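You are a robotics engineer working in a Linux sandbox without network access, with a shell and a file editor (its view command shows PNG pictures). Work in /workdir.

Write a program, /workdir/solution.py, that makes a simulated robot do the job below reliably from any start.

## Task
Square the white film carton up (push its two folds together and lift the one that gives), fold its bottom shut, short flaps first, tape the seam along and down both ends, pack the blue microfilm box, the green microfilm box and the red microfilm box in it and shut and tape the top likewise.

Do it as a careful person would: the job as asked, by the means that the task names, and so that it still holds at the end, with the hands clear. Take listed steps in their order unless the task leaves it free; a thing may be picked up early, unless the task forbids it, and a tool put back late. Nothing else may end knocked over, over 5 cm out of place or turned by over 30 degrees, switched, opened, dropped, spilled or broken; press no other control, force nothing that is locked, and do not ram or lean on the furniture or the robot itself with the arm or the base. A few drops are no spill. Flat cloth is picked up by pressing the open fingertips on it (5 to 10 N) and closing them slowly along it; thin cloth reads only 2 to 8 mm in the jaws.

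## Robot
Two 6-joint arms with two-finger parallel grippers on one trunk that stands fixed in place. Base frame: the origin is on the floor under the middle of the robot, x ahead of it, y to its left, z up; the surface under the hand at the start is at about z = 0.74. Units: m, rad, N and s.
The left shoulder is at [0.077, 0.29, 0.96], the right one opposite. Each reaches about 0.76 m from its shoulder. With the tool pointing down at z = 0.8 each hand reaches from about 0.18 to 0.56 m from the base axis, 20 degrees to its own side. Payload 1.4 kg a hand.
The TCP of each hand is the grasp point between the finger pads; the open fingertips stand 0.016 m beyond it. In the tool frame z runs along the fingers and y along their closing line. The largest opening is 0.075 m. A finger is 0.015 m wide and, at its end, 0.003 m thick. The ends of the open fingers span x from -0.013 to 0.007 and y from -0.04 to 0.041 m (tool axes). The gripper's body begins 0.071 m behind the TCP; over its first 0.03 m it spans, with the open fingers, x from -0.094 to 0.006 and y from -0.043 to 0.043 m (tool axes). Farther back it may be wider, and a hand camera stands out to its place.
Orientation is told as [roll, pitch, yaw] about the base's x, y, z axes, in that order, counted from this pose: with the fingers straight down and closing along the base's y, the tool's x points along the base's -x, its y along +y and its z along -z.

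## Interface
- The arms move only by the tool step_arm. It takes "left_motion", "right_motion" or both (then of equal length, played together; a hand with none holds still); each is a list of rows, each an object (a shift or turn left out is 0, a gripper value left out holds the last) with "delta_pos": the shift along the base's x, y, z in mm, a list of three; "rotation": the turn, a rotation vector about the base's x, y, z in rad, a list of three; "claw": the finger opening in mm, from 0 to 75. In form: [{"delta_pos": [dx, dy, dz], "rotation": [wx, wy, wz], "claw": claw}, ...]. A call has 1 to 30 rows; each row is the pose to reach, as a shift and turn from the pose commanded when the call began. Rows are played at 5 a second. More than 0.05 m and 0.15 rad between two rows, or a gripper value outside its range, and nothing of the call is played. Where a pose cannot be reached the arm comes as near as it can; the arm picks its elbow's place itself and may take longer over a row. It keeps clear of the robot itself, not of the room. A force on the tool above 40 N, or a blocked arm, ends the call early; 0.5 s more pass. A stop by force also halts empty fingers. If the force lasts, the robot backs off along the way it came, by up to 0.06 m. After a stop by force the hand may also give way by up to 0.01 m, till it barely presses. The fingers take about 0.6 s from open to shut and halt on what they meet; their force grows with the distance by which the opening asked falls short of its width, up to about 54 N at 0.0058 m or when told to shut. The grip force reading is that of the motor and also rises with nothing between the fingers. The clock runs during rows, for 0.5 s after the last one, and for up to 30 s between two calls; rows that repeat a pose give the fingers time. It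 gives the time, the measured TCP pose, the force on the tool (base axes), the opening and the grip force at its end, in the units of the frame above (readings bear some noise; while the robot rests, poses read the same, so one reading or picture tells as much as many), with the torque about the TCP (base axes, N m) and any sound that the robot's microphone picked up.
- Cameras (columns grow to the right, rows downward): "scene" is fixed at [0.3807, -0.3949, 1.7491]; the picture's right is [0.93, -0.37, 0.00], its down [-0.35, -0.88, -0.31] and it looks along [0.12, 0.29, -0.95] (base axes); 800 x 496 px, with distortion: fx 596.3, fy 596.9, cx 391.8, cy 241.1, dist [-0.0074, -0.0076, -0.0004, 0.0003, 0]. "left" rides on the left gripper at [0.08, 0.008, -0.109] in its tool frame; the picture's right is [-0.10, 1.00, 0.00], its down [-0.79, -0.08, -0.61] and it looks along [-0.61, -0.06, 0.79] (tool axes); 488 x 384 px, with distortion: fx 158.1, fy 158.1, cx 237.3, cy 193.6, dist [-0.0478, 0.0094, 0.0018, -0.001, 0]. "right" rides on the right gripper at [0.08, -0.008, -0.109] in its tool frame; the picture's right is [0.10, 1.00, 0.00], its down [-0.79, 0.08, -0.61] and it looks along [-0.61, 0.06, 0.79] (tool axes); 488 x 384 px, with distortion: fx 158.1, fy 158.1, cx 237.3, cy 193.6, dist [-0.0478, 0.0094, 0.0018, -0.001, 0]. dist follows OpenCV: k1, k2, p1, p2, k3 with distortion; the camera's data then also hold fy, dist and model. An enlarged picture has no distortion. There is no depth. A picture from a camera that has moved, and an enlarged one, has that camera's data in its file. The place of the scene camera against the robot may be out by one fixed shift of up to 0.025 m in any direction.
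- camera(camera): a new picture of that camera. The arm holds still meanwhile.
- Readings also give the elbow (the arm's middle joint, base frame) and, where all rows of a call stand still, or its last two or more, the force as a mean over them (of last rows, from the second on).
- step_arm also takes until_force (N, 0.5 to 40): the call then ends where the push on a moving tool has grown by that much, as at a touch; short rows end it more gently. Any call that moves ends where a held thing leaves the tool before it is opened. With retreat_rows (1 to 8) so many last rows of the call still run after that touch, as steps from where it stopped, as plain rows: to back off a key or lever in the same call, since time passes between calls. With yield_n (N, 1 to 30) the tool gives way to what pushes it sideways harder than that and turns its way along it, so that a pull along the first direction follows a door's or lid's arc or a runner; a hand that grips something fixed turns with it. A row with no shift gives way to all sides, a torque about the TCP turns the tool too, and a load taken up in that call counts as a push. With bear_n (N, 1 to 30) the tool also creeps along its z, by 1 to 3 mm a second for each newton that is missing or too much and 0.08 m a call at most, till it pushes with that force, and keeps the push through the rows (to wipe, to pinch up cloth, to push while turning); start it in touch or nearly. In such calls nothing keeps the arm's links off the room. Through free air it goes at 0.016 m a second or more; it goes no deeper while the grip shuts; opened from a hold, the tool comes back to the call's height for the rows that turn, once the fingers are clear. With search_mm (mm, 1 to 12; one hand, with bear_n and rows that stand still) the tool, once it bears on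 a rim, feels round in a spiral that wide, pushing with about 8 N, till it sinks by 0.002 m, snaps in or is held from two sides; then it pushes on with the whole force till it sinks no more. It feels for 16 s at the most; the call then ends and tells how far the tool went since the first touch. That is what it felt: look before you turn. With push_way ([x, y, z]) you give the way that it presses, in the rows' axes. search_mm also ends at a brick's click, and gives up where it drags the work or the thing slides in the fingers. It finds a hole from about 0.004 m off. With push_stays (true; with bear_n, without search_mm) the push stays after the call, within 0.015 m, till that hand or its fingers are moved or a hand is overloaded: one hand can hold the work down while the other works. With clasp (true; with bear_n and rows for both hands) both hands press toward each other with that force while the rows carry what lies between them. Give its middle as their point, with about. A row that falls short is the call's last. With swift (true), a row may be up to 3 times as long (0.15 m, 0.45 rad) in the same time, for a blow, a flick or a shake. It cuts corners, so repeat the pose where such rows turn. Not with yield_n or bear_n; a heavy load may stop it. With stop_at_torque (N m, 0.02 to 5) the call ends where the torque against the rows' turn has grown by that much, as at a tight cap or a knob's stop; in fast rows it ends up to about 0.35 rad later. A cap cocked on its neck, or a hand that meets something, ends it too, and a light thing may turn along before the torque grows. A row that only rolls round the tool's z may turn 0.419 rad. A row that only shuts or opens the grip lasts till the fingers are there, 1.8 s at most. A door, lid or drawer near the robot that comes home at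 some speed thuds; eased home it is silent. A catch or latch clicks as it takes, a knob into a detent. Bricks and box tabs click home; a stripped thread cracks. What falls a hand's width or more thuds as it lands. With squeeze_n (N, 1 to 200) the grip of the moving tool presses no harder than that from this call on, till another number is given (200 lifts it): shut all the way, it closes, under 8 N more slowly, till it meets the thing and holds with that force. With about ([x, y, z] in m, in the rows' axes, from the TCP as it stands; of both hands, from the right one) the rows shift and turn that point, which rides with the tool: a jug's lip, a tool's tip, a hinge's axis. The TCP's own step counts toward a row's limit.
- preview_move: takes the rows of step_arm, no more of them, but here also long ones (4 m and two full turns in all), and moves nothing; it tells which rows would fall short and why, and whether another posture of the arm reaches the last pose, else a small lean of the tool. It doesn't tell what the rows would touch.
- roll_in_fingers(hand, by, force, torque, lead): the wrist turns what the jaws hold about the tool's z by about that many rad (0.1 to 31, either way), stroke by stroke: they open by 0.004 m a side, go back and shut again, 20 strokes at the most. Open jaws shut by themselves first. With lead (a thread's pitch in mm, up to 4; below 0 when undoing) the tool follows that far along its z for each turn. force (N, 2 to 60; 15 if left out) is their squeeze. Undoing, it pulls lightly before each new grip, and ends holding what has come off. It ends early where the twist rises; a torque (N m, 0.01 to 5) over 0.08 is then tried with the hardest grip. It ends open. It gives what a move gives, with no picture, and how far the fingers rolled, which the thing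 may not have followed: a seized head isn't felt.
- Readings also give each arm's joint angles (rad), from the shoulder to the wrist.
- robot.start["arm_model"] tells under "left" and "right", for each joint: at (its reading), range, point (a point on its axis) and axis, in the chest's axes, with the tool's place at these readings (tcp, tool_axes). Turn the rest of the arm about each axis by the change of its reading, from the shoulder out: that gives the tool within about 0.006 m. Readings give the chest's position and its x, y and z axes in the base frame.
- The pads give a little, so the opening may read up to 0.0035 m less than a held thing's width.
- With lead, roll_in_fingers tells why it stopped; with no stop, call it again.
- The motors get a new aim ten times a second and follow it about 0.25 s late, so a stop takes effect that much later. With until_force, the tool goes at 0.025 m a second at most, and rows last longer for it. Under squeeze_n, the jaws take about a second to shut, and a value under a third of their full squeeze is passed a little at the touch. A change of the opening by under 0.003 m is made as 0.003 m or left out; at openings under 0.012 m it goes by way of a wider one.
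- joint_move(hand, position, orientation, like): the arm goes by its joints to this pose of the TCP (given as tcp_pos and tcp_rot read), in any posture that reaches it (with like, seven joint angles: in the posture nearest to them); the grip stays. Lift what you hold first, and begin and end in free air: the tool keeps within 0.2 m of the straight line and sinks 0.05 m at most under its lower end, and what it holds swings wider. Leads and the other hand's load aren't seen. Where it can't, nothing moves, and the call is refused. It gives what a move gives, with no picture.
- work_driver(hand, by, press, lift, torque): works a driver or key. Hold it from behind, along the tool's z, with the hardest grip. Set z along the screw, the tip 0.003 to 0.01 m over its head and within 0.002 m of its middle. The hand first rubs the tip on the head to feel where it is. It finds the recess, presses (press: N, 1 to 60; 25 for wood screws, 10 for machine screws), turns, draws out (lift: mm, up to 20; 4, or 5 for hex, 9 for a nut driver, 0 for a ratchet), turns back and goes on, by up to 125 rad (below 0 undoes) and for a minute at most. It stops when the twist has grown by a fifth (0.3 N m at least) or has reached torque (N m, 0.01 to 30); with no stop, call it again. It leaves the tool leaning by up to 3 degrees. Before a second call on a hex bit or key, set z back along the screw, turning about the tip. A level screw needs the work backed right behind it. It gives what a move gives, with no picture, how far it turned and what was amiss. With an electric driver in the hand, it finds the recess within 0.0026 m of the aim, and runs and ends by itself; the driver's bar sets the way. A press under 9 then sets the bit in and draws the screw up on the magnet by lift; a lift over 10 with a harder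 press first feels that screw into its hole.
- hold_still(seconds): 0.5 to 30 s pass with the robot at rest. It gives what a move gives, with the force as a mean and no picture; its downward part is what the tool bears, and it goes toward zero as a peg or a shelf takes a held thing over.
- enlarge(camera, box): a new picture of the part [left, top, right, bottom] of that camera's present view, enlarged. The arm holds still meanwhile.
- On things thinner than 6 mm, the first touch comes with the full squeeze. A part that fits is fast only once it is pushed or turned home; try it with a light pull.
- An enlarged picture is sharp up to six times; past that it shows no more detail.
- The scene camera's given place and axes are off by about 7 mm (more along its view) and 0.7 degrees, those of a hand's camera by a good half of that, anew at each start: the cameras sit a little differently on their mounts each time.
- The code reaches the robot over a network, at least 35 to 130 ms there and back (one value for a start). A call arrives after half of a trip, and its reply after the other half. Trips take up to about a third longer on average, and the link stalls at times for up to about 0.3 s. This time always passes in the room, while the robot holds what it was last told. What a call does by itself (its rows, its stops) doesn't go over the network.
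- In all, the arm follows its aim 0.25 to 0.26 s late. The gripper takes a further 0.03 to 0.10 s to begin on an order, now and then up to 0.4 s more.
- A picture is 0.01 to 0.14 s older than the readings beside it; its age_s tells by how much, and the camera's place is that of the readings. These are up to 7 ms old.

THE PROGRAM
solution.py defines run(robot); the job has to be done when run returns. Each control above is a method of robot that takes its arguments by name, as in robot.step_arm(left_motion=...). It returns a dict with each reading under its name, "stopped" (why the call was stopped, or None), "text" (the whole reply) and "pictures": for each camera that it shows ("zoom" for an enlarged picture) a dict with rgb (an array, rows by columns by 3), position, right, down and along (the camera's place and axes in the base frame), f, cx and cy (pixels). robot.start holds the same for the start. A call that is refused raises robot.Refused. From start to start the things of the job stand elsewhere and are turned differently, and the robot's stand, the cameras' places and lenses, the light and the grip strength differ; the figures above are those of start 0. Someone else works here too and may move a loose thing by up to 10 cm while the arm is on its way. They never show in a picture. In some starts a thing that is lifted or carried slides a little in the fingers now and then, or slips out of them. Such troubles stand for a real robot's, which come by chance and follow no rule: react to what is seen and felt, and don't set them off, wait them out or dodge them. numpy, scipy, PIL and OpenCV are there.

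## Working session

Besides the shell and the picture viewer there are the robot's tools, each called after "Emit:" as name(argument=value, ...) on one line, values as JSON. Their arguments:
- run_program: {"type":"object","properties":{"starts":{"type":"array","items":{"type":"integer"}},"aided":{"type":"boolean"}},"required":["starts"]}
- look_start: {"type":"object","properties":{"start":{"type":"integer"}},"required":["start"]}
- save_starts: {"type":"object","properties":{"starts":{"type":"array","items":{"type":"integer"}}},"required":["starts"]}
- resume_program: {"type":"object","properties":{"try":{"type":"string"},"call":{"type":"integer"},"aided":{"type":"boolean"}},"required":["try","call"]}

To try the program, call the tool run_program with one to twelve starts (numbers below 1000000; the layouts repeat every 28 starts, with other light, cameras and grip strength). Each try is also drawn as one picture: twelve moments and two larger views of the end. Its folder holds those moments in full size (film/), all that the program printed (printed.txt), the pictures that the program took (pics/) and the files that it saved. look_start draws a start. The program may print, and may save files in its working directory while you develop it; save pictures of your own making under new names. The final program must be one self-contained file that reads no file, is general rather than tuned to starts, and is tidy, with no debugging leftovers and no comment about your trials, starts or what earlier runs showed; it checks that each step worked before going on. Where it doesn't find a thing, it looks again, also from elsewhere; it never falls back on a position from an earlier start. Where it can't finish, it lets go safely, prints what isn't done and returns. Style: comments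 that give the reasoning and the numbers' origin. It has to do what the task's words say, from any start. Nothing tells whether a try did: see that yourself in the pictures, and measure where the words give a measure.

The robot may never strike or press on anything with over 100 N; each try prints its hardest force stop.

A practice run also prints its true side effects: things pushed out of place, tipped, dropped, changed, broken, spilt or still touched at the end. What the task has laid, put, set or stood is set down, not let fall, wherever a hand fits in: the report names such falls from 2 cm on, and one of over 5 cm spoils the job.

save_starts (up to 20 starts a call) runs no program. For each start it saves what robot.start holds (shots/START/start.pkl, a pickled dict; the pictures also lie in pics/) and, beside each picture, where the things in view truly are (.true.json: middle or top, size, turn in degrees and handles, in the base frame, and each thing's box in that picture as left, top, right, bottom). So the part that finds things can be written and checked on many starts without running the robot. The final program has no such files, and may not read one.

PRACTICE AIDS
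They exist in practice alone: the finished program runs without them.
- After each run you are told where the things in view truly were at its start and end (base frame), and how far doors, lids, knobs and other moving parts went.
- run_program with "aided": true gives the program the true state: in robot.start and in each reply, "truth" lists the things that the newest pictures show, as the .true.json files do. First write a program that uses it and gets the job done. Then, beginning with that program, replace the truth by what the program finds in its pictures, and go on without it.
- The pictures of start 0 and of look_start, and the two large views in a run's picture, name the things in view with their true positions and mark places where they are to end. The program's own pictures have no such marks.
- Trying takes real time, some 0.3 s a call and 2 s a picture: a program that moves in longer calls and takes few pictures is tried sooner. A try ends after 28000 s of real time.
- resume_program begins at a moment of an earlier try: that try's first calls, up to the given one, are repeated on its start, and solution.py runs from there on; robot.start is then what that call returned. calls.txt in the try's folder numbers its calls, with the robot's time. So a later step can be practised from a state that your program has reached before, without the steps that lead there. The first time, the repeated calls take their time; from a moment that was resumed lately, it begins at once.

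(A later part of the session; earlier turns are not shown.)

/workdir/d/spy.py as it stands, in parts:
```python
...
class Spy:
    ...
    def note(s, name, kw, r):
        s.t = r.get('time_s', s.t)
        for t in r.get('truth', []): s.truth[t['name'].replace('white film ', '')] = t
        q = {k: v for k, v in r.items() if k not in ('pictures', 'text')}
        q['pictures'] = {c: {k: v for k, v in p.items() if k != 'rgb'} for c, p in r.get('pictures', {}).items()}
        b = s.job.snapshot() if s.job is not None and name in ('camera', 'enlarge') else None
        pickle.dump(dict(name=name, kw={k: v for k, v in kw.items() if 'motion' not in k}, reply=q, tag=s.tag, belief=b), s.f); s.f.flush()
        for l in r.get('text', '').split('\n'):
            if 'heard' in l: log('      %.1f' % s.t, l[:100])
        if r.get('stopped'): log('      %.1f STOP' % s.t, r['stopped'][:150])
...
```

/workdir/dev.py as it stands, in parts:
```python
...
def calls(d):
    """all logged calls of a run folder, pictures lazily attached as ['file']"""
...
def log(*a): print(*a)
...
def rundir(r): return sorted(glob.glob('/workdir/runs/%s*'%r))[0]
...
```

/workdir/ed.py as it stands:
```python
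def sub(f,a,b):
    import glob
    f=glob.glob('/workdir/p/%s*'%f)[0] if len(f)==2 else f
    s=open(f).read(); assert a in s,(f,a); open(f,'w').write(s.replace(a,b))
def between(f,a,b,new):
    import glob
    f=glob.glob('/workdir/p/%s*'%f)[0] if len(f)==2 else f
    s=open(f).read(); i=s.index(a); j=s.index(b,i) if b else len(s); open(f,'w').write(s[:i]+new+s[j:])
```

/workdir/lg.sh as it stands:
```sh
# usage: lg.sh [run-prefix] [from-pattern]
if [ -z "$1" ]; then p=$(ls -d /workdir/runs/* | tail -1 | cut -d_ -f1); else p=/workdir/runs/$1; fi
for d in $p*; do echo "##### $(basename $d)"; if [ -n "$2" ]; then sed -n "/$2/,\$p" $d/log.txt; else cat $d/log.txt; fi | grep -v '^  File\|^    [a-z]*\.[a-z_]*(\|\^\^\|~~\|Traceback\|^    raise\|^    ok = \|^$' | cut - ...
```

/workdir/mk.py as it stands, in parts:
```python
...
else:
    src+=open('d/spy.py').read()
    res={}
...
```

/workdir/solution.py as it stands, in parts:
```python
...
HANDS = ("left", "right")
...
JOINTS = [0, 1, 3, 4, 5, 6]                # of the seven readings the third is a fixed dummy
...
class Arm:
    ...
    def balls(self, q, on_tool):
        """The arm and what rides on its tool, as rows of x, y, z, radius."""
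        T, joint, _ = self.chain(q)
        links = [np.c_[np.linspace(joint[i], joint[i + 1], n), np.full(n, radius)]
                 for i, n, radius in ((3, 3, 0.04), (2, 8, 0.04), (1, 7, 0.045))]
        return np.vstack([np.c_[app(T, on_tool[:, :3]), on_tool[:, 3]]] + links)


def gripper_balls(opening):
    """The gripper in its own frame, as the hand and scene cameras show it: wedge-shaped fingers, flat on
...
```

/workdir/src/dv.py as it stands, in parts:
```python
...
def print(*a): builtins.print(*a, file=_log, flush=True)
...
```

Emit:
resume_program(try="067_start0", call=176, aided=true)

```text
start 0: the program crashed; ended at 548 s after 87 calls; force stops 0; side effects: film tape gun is still touched; picture: runs/071_start0/film.png
truly, at the start (base frame, m): blue microfilm box middle [0.567, 0.081, 0.789], turned -43.0 degrees; white film carton inside top [0.431, -0.14, 0.828], turned -84.0 degrees; green microfilm box middle [0.513, 0.218, 0.789], turned -129.0 degrees; red microfilm box middle [0.404, 0.153, 0.789], turned 63.0 degrees; white film carton left bottom flap middle [0.382, -0.11, 0.749], turned to 0.0 degrees (shut 90.0, open 0.0); white film carton front bottom flap middle [0.382, -0.146, 0.742], turned to 0.0 degrees (shut 90.0, open 0.0); white film carton left wall middle [0.479, -0.1, 0.749], turned to 2.0 degrees (shut 90.0, open 0.0); white film carton back bottom flap middle [0.4, -0.314, 0.752], turned to 0.0 degrees (shut 90.0, open 0.0); white film carton back wall middle [0.5, -0.304, 0.752], turned to 178.0 degrees (shut 90.0, open 0.0); white film carton left top flap middle [0.576, -0.09, 0.749], turned to 0.0 degrees (shut 90.0, open 0.0); white film carton front top flap middle [0.583, -0.124, 0.742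], turned to 0.0 degrees (shut 90.0, open 0.0); white film carton back top flap middle [0.601, -0.293, 0.752], turned to 0.0 degrees (shut 90.0, open 0.0)
truly, at the end (base frame, m): white film carton middle [0.341, -0.148, 0.884], turned -92.0 degrees; blue microfilm box middle [0.515, 0.351, 0.789], turned 86.0 degrees; white film carton inside top [0.428, -0.151, 0.936], turned -92.0 degrees; green microfilm box middle [0.343, 0.347, 0.789], turned -92.0 degrees; red microfilm box middle [0.421, 0.344, 0.789], turned 86.0 degrees; red tape gun middle [0.451, 0.101, 1.006], turned -94.0 degrees; white film carton left bottom flap middle [0.432, -0.071, 0.938], turned to 90.0 degrees (shut 90.0, open 0.0); white film carton front bottom flap middle [0.384, -0.15, 0.942], turned to 90.2 degrees (shut 90.0, open 0.0); white film carton left wall middle [0.432, -0.028, 0.884], turned to 91.1 degrees (shut 90.0, open 0.0); white film carton back bottom flap middle [0.471, -0.15, 0.942], turned to 90.2 degrees (shut 90.0, open 0.0); white film carton right bottom flap middle [0.424, -0.228, 0.938], turned to 90.0 degrees (shut 90.0, open 0.0); white film carton left top flap middle [0.432, -0.028, 0.787], turned to 0.0 degrees (shut 90.0, open 0.0); white film carton back wall middle [0.515, -0.151, 0.884], turned to 88.9 degrees (shut 90.0, open 0.0); white film carton front top flap middle [0.342, -0.148, 0.783], turned to 1.8 degrees (shut 90.0, open 0.0); white film carton right wall middle [0.423, -0.271, 0.884], turned to 91.1 degrees (shut 90.0, open 0.0); white film carton right top flap middle [0.423, -0.271, 0.787], turned to -0.0 degrees (shut 90.0, open 0.0)
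truly, parts that move: white film carton left bottom flap turns from 90 (shut) to 0 (open) degrees: 0 at the start, 0 to 90 on the way, 90 at the end; white film carton front bottom flap turns from 90 (shut) to 0 (open) degrees: 0 at the start, 0 to 90.3 on the way, 90.2 at the end; white film carton left wall turns from 90 (shut) to 0 (open) degrees: 2 at the start, 2 to 91.1 on the way, 91.1 at the end; white film carton back bottom flap turns from 90 (shut) to 0 (open) degrees: 0 at the start, 0 to 90.3 on the way, 90.2 at the end; white film carton back wall turns from 90 (shut) to 0 (open) degrees: 178 at the start, 88.9 to 178 on the way, 88.9 at the end; white film carton left top flap turns from 90 (shut) to 0 (open) degrees: 0 at the start, 0 to 0 on the way, 0 at the end; white film carton front top flap turns from 90 (shut) to 0 (open) degrees: 0 at the start, -3.4 to 2.1 on the way, 1.8 at the end; white film carton back top flap turns from 90 (shut) to 0 (open) degrees: 0 at the start, 0 to 0 on the way, 0 at the end
Traceback (most recent call last):
  File "solution.py", line 1638, in run
    b.travel("left", top @ steadier(0.03), margin=0.018)
    ~~~~~~~~^^^^^^^^^^^^^^^^^^^^^^^^^^^^^^^^^^^^^^^^^^^^
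  File "solution.py", line 399, in travel
    self.move(hand, poses[:-1], claw, step=step + 0.008, turn=0.145)
    ~~~~~~~~~^^^^^^^^^^^^^^^^^^^^^^^^^^^^^^^^^^^^^^^^^^^^^^^^^^^^^^^
  File "solution.py", line 339, in move
    self.go(**{hand: poses}, claw=None if claw is None else {hand: claw}, **options)
    ~~~~~~~^^^^^^^^^^^^^^^^^^^^^^^^^^^^^^^^^^^^^^^^^^^^^^^^^^^^^^^^^^^^^^^^^^^^^^^^^
  File "solution.py", line 333, in go
    raise Failed("a move was cut short: " + why)
<run_path>.Failed: a move was cut short: out of reach
```

```bash
cd /workdir && sh lg.sh | cut -c1-200; tail -5 runs/071*/printed.txt; tail -5 runs/071*/calls.txt
```

```text
##### 071_start0
    take gun [ 0.36  -0.66   0.611] [ 0.355 -0.661  0.623]
    width 0.0217
[ -0.146  -0.055 -25.   ] roller [   5. -146.  -55.] [2.4, -1.6, -4.6] [] true-read [-2.  1. -6.] 89 [0.351, -0.148, 0.884] -92.0 [90.3, 88.6]
[ -0.136  -0.055 -25.      5.5  ] roller [   5. -135.  -55.] [1.2, -6.4, -3.5] [] true-read [-1. -2. -6.] 90 [0.351, -0.148, 0.884] -92.0 [90.3, 88.6]
      440.1 heard: rip, rip
[ -0.136  -0.005 -25.      5.5  ] roller [   3. -135.   -7.] [0.5, -3.5, -6.5] ['heard: rip, rip'] true-read [-2. -2. -6.] 89 [0.351, -0.148, 0.884] -92.0 [90.3, 88.6]
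[ -0.136   0.008 -20.      3.   ] roller [   5. -132.   10.] [1.3, -2.7, -1.3] [] true-read [-2. -1. -6.] 90 [0.351, -0.148, 0.884] -92.0 [90.3, 88.6]
[ -0.133   0.024 -10.      1.   ] roller [  11. -124.   23.] [-1.1, -0.9, -4.2] [] true-read [-3. -1. -7.] 88 [0.351, -0.148, 0.884] -92.0 [90.3, 88.6]
[-0.112  0.028 10.   ] roller [  13. -111.   27.] [-1.3, -1.1, -4.8] [] true-read [-4. -0. -6.] 88 [0.351, -0.148, 0.884] -92.0 [90.3, 88.6]
[-0.112  0.02  15.   ] roller [  16. -112.   23.] [-1.0, -0.9, -2.8] [] true-read [-5. -1. -6.] 89 [0.351, -0.148, 0.884] -92.0 [90.3, 88.9]
      452.8 heard: rip
[-0.112  0.016 15.     0.     6.   ] roller [  17. -110.   19.] [-0.2, -1.0, 2.5] ['heard: rip'] true-read [-5. -1. -4.] 89 [0.351, -0.148, 0.884] -92.0 [90.3, 90.3]
      455.4 heard: rip
[-0.07   0.016 15.     0.     6.   ] roller [ 17. -75.  19.] [-0.8, -2.0, 1.6] ['heard: rip'] true-read [-5. -2. -4.] 89 [0.351, -0.148, 0.884] -92.0 [90.3, 90.3]
--- dx 0.008
[-0.046  0.016 15.     0.     6.   ] roller [ 23. -46.  19.] [-1.6, -2.7, -0.5] [] true-read [-5. -1. -3.] 89 [0.341, -0.148, 0.884] -92.0 [90.3, 90.3]
      474.2 heard: rip
[-0.046  0.016 15.     0.     6.   ] roller [ 16. -49.  19.] [-1.3, -2.1, 0.9] ['heard: rip'] true-read [-5. -1. -3.] 89 [0.341, -0.148, 0.884] -92.0 [90.2, 90.3]
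--- dx 0.013
[-0.022  0.016 15.     0.     6.   ] roller [ 29. -23.  19.] [-1.7, -2.5, 2.2] [] true-read [-4. -2. -3.] 90 [0.341, -0.148, 0.884] -92.0 [90.2, 90.3]
      488.1 heard: rip
[-0.022  0.016 15.     0.     6.   ] roller [ 14. -24.  19.] [-1.1, -3.7, 1.7] ['heard: rip'] true-read [-5. -2. -3.] 89 [0.341, -0.148, 0.884] -92.0 [90.2, 90.3]
--- dx 0.018
[ 0.002  0.016 15.     0.     6.   ] roller [35.  1. 19.] [-2.9, -3.4, 1.8] [] true-read [-4. -2. -3.] 90 [0.341, -0.148, 0.884] -92.0 [90.2, 90.3]
      502.2 heard: rip
[ 0.002  0.016 15.     0.     6.   ] roller [15. -0. 19.] [-1.2, -3.2, 1.4] ['heard: rip'] true-read [-5. -2. -3.] 89 [0.341, -0.148, 0.884] -92.0 [90.2, 90.3]
--- dx -0.011
      506.9 heard: rip
      508.7 heard: rip
[ 0.026  0.016 15.     0.     6.   ] roller [ 4. 25. 19.] [-2.4, -2.6, 1.1] ['heard: rip'] true-read [-4. -2. -3.] 89 [0.341, -0.148, 0.884] -92.0 [90.2, 90.3]
--- dx -0.016
      515.0 heard: rip
[ 0.05   0.016 15.     0.     6.   ] roller [ 1. 47. 19.] [-1.8, -3.1, 2.7] ['heard: rip'] true-read [-5. -2. -3.] 90 [0.341, -0.148, 0.884] -92.0 [90.2, 90.3]
--- dx -0.021
      521.2 heard: rip
[ 0.074  0.016 15.     0.     6.   ] roller [-6. 71. 19.] [-2.5, -2.4, 0.5] ['heard: rip'] true-read [-4. -1. -3.] 90 [0.341, -0.148, 0.884] -92.0 [90.2, 90.3]
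      528.3 heard: rip
[ 0.09   0.016 20.     0.     6.   ] roller [13. 86. 19.] [-1.4, -3.0, 0.2] ['heard: rip'] true-read [-5. -2. -4.] 89 [0.341, -0.148, 0.884] -92.0 [90.2, 90.3]
[ 0.1    0.016 30.     0.     6.   ] roller [12. 95. 18.] [-1.6, -3.3, 0.8] [] true-read [-5. -1. -4.] 89 [0.341, -0.148, 0.884] -92.0 [90.2, 90.3]
      534.1 heard: rip
[ 0.108  0.016 45.     0.     6.   ] roller [ 11. 105.  17.] [-1.9, -3.5, 0.2] ['heard: rip'] true-read [-5. -0. -4.] 89 [0.341, -0.148, 0.884] -92.0 [90.2, 90.3]
[ 0.112  0.016 60.     0.     6.   ] roller [ 12. 109.  16.] [-2.4, -5.2, 1.9] [] true-read [-5.  0. -5.] 89 [0.341, -0.148, 0.884] -92.0 [90.2, 90.3]
[ 0.112  0.016 75.     0.     6.   ] roller [ 12. 111.  15.] [-2.5, -6.4, 1.6] [] true-read [-4.  1. -5.] 89 [0.341, -0.148, 0.884] -92.0 [90.2, 90.3]
[ 0.113  0.016 88.     0.     6.   ] roller [ 12. 112.  15.] [-2.0, -5.0, 2.4] [] true-read [-4.  1. -6.] 88 [0.341, -0.148, 0.884] -92.0 [90.2, 90.3]
[[-0.042 -0.002  0.999  0.465]
 [-0.998  0.037 -0.042  0.15 ]
 [-0.037 -0.999 -0.004  0.996]
 [ 0.     0.     0.     1.   ]] [ 1.122  1.04   1.155 -0.616  2.735 -1.525]
    self.go(**{hand: poses}, claw=None if claw is None else {hand: claw}, **options)
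    ~~~~~~~^^^^^^^^^^^^^^^^^^^^^^^^^^^^^^^^^^^^^^^^^^^^^^^^^^^^^^^^^^^^^^^^^^^^^^^^^
  File "solution.py", line 333, in go
    raise Failed("a move was cut short: " + why)
<run_path>.Failed: a move was cut short: out of reach
259 540.1 s step_arm
260 540.2 s camera
261 542.8 s step_arm
262 542.8 s camera
263 547.8 s step_arm
```

```bash
cd /workdir && python3 - <<'E'
from ed import *
sub('d/spy.py',"            if 'heard' in l:","            if 'reach' in l or 'short' in l: log('      %.1f' % s.t, l[:400])\n            if 'heard' in l:")
E
grep -n "def run" -A22 runs/045*/solution.py | cut -c1-220; sh lg.sh 045; python3 - <<'E'
exec(open('dev.py').read())
for r in ('067','071'):
    c=[c for c in calls(rundir(r)) if c['name']=='step_arm'][-1]['reply']
    q={h:np.array(c[h+'_joint angles'])[JOINTS] for h in HANDS}
    B={h:A[h].balls(q[h],gripper_balls(0.0 if h=='left' else 0.022)) for h in HANDS}
    D=np.linalg.norm(B['left'][:,None,:3]-B['right'][None,:,:3],axis=2)-B['left'][:,3:]-B['right'][:,3]
    i,j=np.unravel_index(D.argmin(),D.shape); print(r,D.min(),i,j,len(B['left']),B['left'][i],B['right'][j],np.degrees(q['left']),np.degrees(q['right']),c['left_tcp_pos'])
E
```

```text
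505:def run(robot):
506-    b=Dev(robot); h='right'; G=gun_grasp(1,-0.05); W=work_frame(b); aim,st,go=taper(b,h,G,W); b.world(); b.load[h]=carried(GUN,G)
507-    LH=lambda z: W@tip_pose([-0.045,0.06,z],holder(0,lean=30,pitch=15)[:3,:3]@rot(EZ,rad(-45)))
508-    b.travel('left',pose([0.3,0.42,1.0],DOWN),0.0)
509-    go(0.11,0.016,45,(0,4)); go(0.112,0.016,80,(0,3)); st('end')
510-    b.travel('left',LH(0.03),margin=0.02); st('left there')
511-    b.move('left',LH(0.0035),step=0.008); b.move('left',loaded(b.arm['left'],LH(0.0035),[(TIP,10*EZ)]),step=0.005,rest=2); jl(b,'left'); b.look()
512-    go(0.126,0.016,85,(0,1)); st('corner')
513-    go(0.136,0.003,90,(1,0)); st('corner')
514-    go(0.136,-0.008,95,(5,0)); st('corner')
515-    go(0.136,-0.03,95,(5,0)); st('down')
516-    go(0.136,-0.055,95,(5,0)); st('down')
517-    go(0.136,-0.055,80,(4,0)); st('tilt')
518-    go(0.14,-0.055,68,(4,0)); st('tilt')
519-    go(0.17,-0.055,70); st('off')
520-    b.move('left',[b.at('left'),LH(0.03)]); b.travel('left',pose([0.3,0.42,1.0],DOWN),0.07)
521-    go(0.2,0.0,40,step=0.03); go(0.2,0.1,15,step=0.03); go(-0.2,0.1,0,step=0.03); st('off')
522-    zoom_at(b,'scene',app(W,[0,0.0,-0.01]),100)
523-    b.world(); b.travel('left',W@holder(0.03,y=0.24,lean=70),0.07); zoom_at(b,'left',app(W,[0,0.12,-0.02]),90)
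##### 045_start27
       heard: rip
end roller [ -2. 112.  18.] F [-1.7, -6.1, 0.2] C [0.356, -0.144, 0.884] -92.0 [('bab', 88.7), ('bat', 2.9)] []
left there roller [ -2. 113.  18.] F [-1.2, -2.6, -0.5] C [0.356, -0.144, 0.884] -92.0 [('bab', 88.7), ('bat', 2.9)] []
   JL left dq [ 0.01 -1.61 -0.12 -3.69 -1.77  0.21] tau [ 0.31 -7.29 -4.16 -0.34 -0.54  0.11] F [-3.2, 2.8, 15.0]
corner roller [ -0. 129.  13.] F [1.6, 3.3, -2.6] C [0.358, -0.145, 0.884] -92.0 [('bab', 88.7), ('bat', 4.3)] []
corner roller [ -4. 134.   4.] F [-5.9, -13.3, -1.2] C [0.358, -0.145, 0.884] -92.0 [('bab', 88.7), ('bat', 4.3)] []
       heard: rip
corner roller [ -8. 130.  -5.] F [-2.4, -3.5, -2.1] C [0.358, -0.145, 0.884] -92.0 [('bab', 88.7), ('bat', 4.3)] ['heard: rip']
down roller [ -8. 131. -26.] F [-3.4, -3.8, -2.2] C [0.358, -0.145, 0.884] -92.0 [('bab', 88.7), ('bat', 4.3)] []
down roller [ -8. 132. -50.] F [-2.4, -3.0, -1.6] C [0.358, -0.145, 0.884] -92.0 [('bab', 88.7), ('bat', 4.3)] []
       heard: rip
tilt roller [ -4. 132. -52.] F [3.3, 9.3, -5.8] C [0.358, -0.145, 0.884] -92.0 [('bab', 88.7), ('bat', 4.3)] ['heard: rip']
tilt roller [ -5. 132. -49.] F [2.5, 6.9, -6.0] C [0.358, -0.145, 0.884] -92.0 [('bab', 88.7), ('bat', 4.3)] []
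off roller [ -1. 170. -53.] F [-2.4, -6.1, -3.5] C [0.358, -0.145, 0.884] -92.0 [('bab', 88.7), ('bat', 4.3)] []
       heard: snap
off roller [  -4. -199.   94.] F [-0.7, 0.3, -5.3] C [0.358, -0.145, 0.884] -92.0 [('bab', 88.7), ('bat', 4.3)] []
067 0.04231532130149251 127 134 146 [0.25  0.026 1.146 0.02 ] [0.203 0.015 1.056 0.04 ] [42.112 20.913 59.301 67.093 93.392 37.128] [ 65.604  58.728  67.494 -35.695 158.194 -87.605] [0.3802, -0.0114, 1.0853]
071 0.041987116600932704 127 134 146 [0.247 0.028 1.147 0.02 ] [0.211 0.014 1.053 0.04 ] [42.227 19.882 60.218 66.979 93.679 37.013] [ 64.286  59.588  66.177 -35.294 156.704 -87.376] [0.3772, -0.0094, 1.0878]
```

```bash
cd /workdir; ls; wc -l p/*.py d/*.py; cat p/00_geo.py p/10_arm.py
```

```text
__pycache__
d
dev.py
dry.py
ed.py
lay.py
layouts.pkl
lg.sh
mk.py
old
ov.py
p
pics
runs
sh.py
shots
solution.py
src
start0
t1.py
t2.py
t3.py
t4.py
t5.py
t9.py
tr.py
v
   97 p/00_geo.py
  160 p/10_arm.py
  142 p/20_hands.py
  172 p/30_things.py
  215 p/35_view.py
  250 p/40_eyes.py
  108 p/50_carry.py
  413 p/60_job.py
    9 d/base.py
   18 d/c1.py
   25 d/cl.py
   25 d/fr.py
   35 d/run.py
   35 d/spy.py
   36 d/tp.py
 1740 total
import math
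import re
from dataclasses import dataclass, replace
import cv2
import numpy as np
from scipy.optimize import least_squares
from scipy.spatial.transform import Rotation

EX, EY, EZ = np.eye(3)
DOWN = np.diag([-1.0, 1.0, -1.0])          # tool axes at roll = pitch = yaw = 0
HANDS = ("left", "right")
SIDE = {"left": 1.0, "right": -1.0}        # sign of y on each hand's own side
OTHER = {"left": "right", "right": "left"}
TIP = np.array([0.0, 0.0, 0.016])          # fingertips in the tool frame
rad = np.radians


class Failed(Exception):
    """A step that did not work."""


# ---------------------------------------------------------------- geometry

def unit(v):
    v = np.asarray(v, float)
    return v / np.linalg.norm(v)


def rot(axis, angle):
    return cv2.Rodrigues(unit(axis) * angle)[0]


def rotvec(R):
    return Rotation.from_matrix(R).as_rotvec()


def pose(p, R=np.eye(3)):
    T = np.eye(4)
    T[:3, :3], T[:3, 3] = R, p
    return T


def inv(T):
    return pose(-T[:3, :3].T @ T[:3, 3], T[:3, :3].T)


def app(T, points):
    return np.asarray(points, float) @ T[:3, :3].T + T[:3, 3]


def axes(z, x):
    """The rotation whose z is as given and whose x is as near to the given one as can be."""
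    z = unit(z)
    x = unit(np.asarray(x, float) - z * np.dot(x, z))
    return np.column_stack([x, np.cross(z, x), z])


def tip_pose(p, R, tip=TIP):
    """The tool pose that brings the tool's point `tip` to p."""
    return pose(np.asarray(p, float) - R @ np.asarray(tip, float), R)


def moved(T, shift):
    return pose(T[:3, 3] + shift, T[:3, :3])


def raised(T, height):
    return moved(T, EZ * height)


def backed(T, distance):
    return moved(T, -T[:3, 2] * distance)


def between(A, B, f):
    turn = rotvec(B[:3, :3] @ A[:3, :3].T)
    return pose(A[:3, 3] + f * (B[:3, 3] - A[:3, 3]), cv2.Rodrigues(turn * f)[0] @ A[:3, :3])


def apart(A, B):
    """Distance and angle between two poses."""
    cosine = (np.trace(A[:3, :3].T @ B[:3, :3]) - 1) / 2
    return np.linalg.norm(A[:3, 3] - B[:3, 3]), math.acos(min(1.0, max(-1.0, cosine)))


def wrap(angle, period=2 * np.pi):
    return (angle + period / 2) % period - period / 2


def flat_pose(x, y, yaw, z=0.0):
    return pose([x, y, z], rot(EZ, yaw))


def yaw_of(T):
    return math.atan2(T[1, 0], T[0, 0])


# ---------------------------------------------------------------- the arms

JOINTS = [0, 1, 3, 4, 5, 6]                # of the seven readings the third is a fixed dummy
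STIFFNESS = np.array([300, 350, 350, 17, 13.5, 11.5])     # N m / rad: joint torque over lag, as read


class Arm:
    """Kinematics from robot.start: a yaw joint, three parallel pitch joints, a wrist yaw and a roll."""

    def __init__(self, start, hand):
        model = start["arm_model"][hand]
        chest = pose(start["chest position"], np.array(start["chest axes"]).T)
        self.at = np.array(model["at"])[JOINTS]
        self.axis = np.array([unit(chest[:3, :3] @ model["axis"][i]) for i in JOINTS])
        self.point = app(chest, np.array(model["point"])[JOINTS])
        self.lo, self.hi = np.array(model["range"])[JOINTS].T
        tool = np.array(model["tool_axes"])
        self.tool = chest @ pose(model["tcp"], axes(tool[2], tool[0]))
        # The last two axes meet in the wrist point, which is fixed in the tool and lies in the arm's plane.
        self.point[4] += self.axis[4] * np.dot(self.point[5] - self.point[4], self.axis[4])
        self.wrist = app(inv(self.tool), self.point[4])
        self.heading = math.atan2(*(self.point[3] - self.point[0])[1::-1])
        plane = (self.point - self.point[0]) @ rot(EZ, self.heading)
        self.shoulder = plane[1, [0, 2]]
        links = np.diff(plane[1:5, [0, 2]], axis=0)
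        self.length, self.slope = np.hypot(*links.T), np.arctan2(links[:, 1], links[:, 0])
        self.sense = -np.sign(self.axis[1:4] @ rot(EZ, self.heading)[:, 1])

    def chain(self, q):
        """The tool's pose, and the joints' places and axes."""
        T, points, directions = np.eye(4), [], []
        for axis, point, turn in zip(self.axis, self.point, q - self.at):
            points.append(T[:3, :3] @ point + T[:3, 3])
            directions.append(T[:3, :3] @ axis)
            R = cv2.Rodrigues(axis * turn)[0]
            T = T @ pose(point - R @ point, R)
        return T @ self.tool, np.array(points), np.array(directions)

    def fk(self, q):
        return self.chain(q)[0]

    def ik(self, T, margin=0.02):
        """The joint angles for a tool pose, or None if any comes nearer to its stop than margin."""
        wrist = app(T, self.wrist) - self.point[0]
        heading = math.atan2(wrist[1], wrist[0])
        along = T[:3, 2] @ rot(EZ, heading)
        pitch = math.atan2(along[2], along[0])
        r = math.hypot(wrist[0], wrist[1]) - self.shoulder[0] - self.length[2] * math.cos(pitch)
        h = wrist[2] - self.shoulder[1] - self.length[2] * math.sin(pitch)
        a, b = self.length[:2]
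        cosine = (r * r + h * h - a * a - b * b) / (2 * a * b)
        if abs(cosine) > 0.985:            # a straight elbow has no stiffness along the arm to plan on
            return None
        bend = math.acos(cosine)
        upper = math.atan2(h, r) + math.atan2(b * math.sin(bend), a + b * cosine)
        change = wrap(np.array([upper, upper - bend, pitch]) - self.slope)
        q = self.at.copy()
        q[0] += wrap(heading - self.heading) * np.sign(self.axis[0, 2])
        q[1:4] += self.sense * wrap(np.diff(change, prepend=0.0))
        if np.any(q[:4] < self.lo[:4] + margin) or np.any(q[:4] > self.hi[:4] - margin):
            return None
        # What is left of the orientation is a turn about the fifth axis and then one about the sixth.
        rest = self.tool[:3, :3] @ self.fk(q)[:3, :3].T @ T[:3, :3] @ self.tool[:3, :3].T
        five, six = self.axis[4:]
        turn = math.atan2(np.dot(np.cross(six, rest @ six), five), np.dot(six, rest @ six))
        rest = rot(five, -turn) @ rest
        q[4] += turn
        q[5] = wrap(q[5] + math.atan2(np.dot(np.cross(five, rest @ five), six), np.dot(five, rest @ five)))
        return q if np.all(q > self.lo + margin) and np.all(q < self.hi - margin) else None

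    def against(self, T, loads):
        """The pose to ask for so that the tool comes to rest at T under these loads, each a point of the
        tool and the force on it. The joints give like springs, so this also sets the force of a push."""
        q = self.ik(T, -1.0)
        if q is None:
            raise Failed("a pose is out of reach")
        _, points, directions = self.chain(q)
        torque = sum((np.cross(app(T, at) - points, force) * directions).sum(1) for at, force in loads)
        return self.fk(q - torque / STIFFNESS)

    def balls(self, q, on_tool):
        """The arm and what rides on its tool, as rows of x, y, z, radius."""
        T, joint, _ = self.chain(q)
        links = [np.c_[np.linspace(joint[i], joint[i + 1], n), np.full(n, radius)]
                 for i, n, radius in ((3, 3, 0.04), (2, 8, 0.04), (1, 7, 0.045))]
        return np.vstack([np.c_[app(T, on_tool[:, :3]), on_tool[:, 3]]] + links)


def gripper_balls(opening):
    """The gripper in its own frame, as the hand and scene cameras show it: wedge-shaped fingers, flat on
    the +x side and slanted on the other, then the rail, the motor, the wrist and the camera on its stalk."""
    balls = []
    for z in (0.016, 0.006, -0.005, -0.018, -0.032, -0.046, -0.06):
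        slant = np.interp(-z, [-0.016, 0.03, 0.06], [-0.006, -0.045, -0.095])
        thick = np.interp(-z, [-0.016, 0.009, 0.065], [0.003, 0.007, 0.026])
        for x in np.linspace(slant, 0.007, int((0.007 - slant) / 0.022) + 2):
            balls += [(x, s * (opening / 2 + t), z, 0.0) for s in (-1, 1) for t in (0.0, thick)]
    balls += [(x, y, -0.081, 0.012) for x in np.linspace(-0.085, -0.005, 5) for y in np.linspace(-0.033, 0.033, 4)]
    balls += [(-0.044, 0, z, 0.032) for z in (-0.11, -0.135, -0.167)]
    balls += [(x, 0, -0.122, 0.01) for x in (0.0, 0.02, 0.04, 0.06)] + [(0.087, 0, -0.12, 0.02)]
    return np.array(balls)


class Room:
    """Obstacles as boxes, each a pose and its half sizes."""

    def __init__(self, boxes):
        self.names = list(boxes)
        self.R = np.array([T[:3, :3] for T, _ in boxes.values()])
        self.middle = np.array([T[:3, 3] for T, _ in boxes.values()])
        self.half = np.array([half for _, half in boxes.values()], float)

    def gaps(self, balls):
        """How far each box is from the nearest ball."""
        d = np.abs((balls[None, :, :3] - self.middle[:, None]) @ self.R) - self.half[:, None]
        return (np.linalg.norm(np.maximum(d, 0), axis=2) + np.minimum(d.max(2), 0) - balls[:, 3]).min(1)


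def ball_gap(a, b):
    return (np.linalg.norm(a[:, None, :3] - b[None, :, :3], axis=2) - a[:, 3:] - b[:, 3]).min()


def find_way(start, goal, free, lo, hi):
    """Joint angles leading from start to goal through free postures: straight if that is free, else by
    two trees grown toward each other (RRT-connect), and then with its corners cut."""
    def clear(a, b):
        n = int(np.abs(b - a).max() / 0.04) + 1
        order = sorted(range(1, n + 1), key=lambda i: -(i & -i))      # coarse to fine, to fail early
        return all(free(a + (b - a) * i / n) for i in order)

    def grow(tree, target):
        i = int(np.argmin(np.linalg.norm(np.array([path[-1] for path in tree]) - target, axis=1)))
        step = target - tree[i][-1]
        q = tree[i][-1] + step * min(1.0, 0.35 / max(np.abs(step).max(), 1e-9))
        if not clear(tree[i][-1], q):
            return None
        tree.append(tree[i] + [q])
        return q

    if clear(start, goal):
        return [start, goal]
    dice = np.random.default_rng(0)
    trees = [[start]], [[goal]]
    for k in range(1500):
        one, other = trees[k % 2], trees[1 - k % 2]
        around = start + (goal - start) * dice.random()
        q = grow(one, np.clip(around + dice.normal(0, 0.4 + k / 600, 6), lo, hi))
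        met = q
        while met is not None:
            met = grow(other, q)
            if met is not None and np.allclose(met, q):
                way = trees[0][-1] + trees[1][-1][-2::-1]
                for _ in range(40):
                    i, j = sorted(dice.integers(0, len(way), 2))
                    if j > i + 1 and clear(way[i], way[j]):
                        way = way[:i + 1] + way[j:]
                return way
    return None
```

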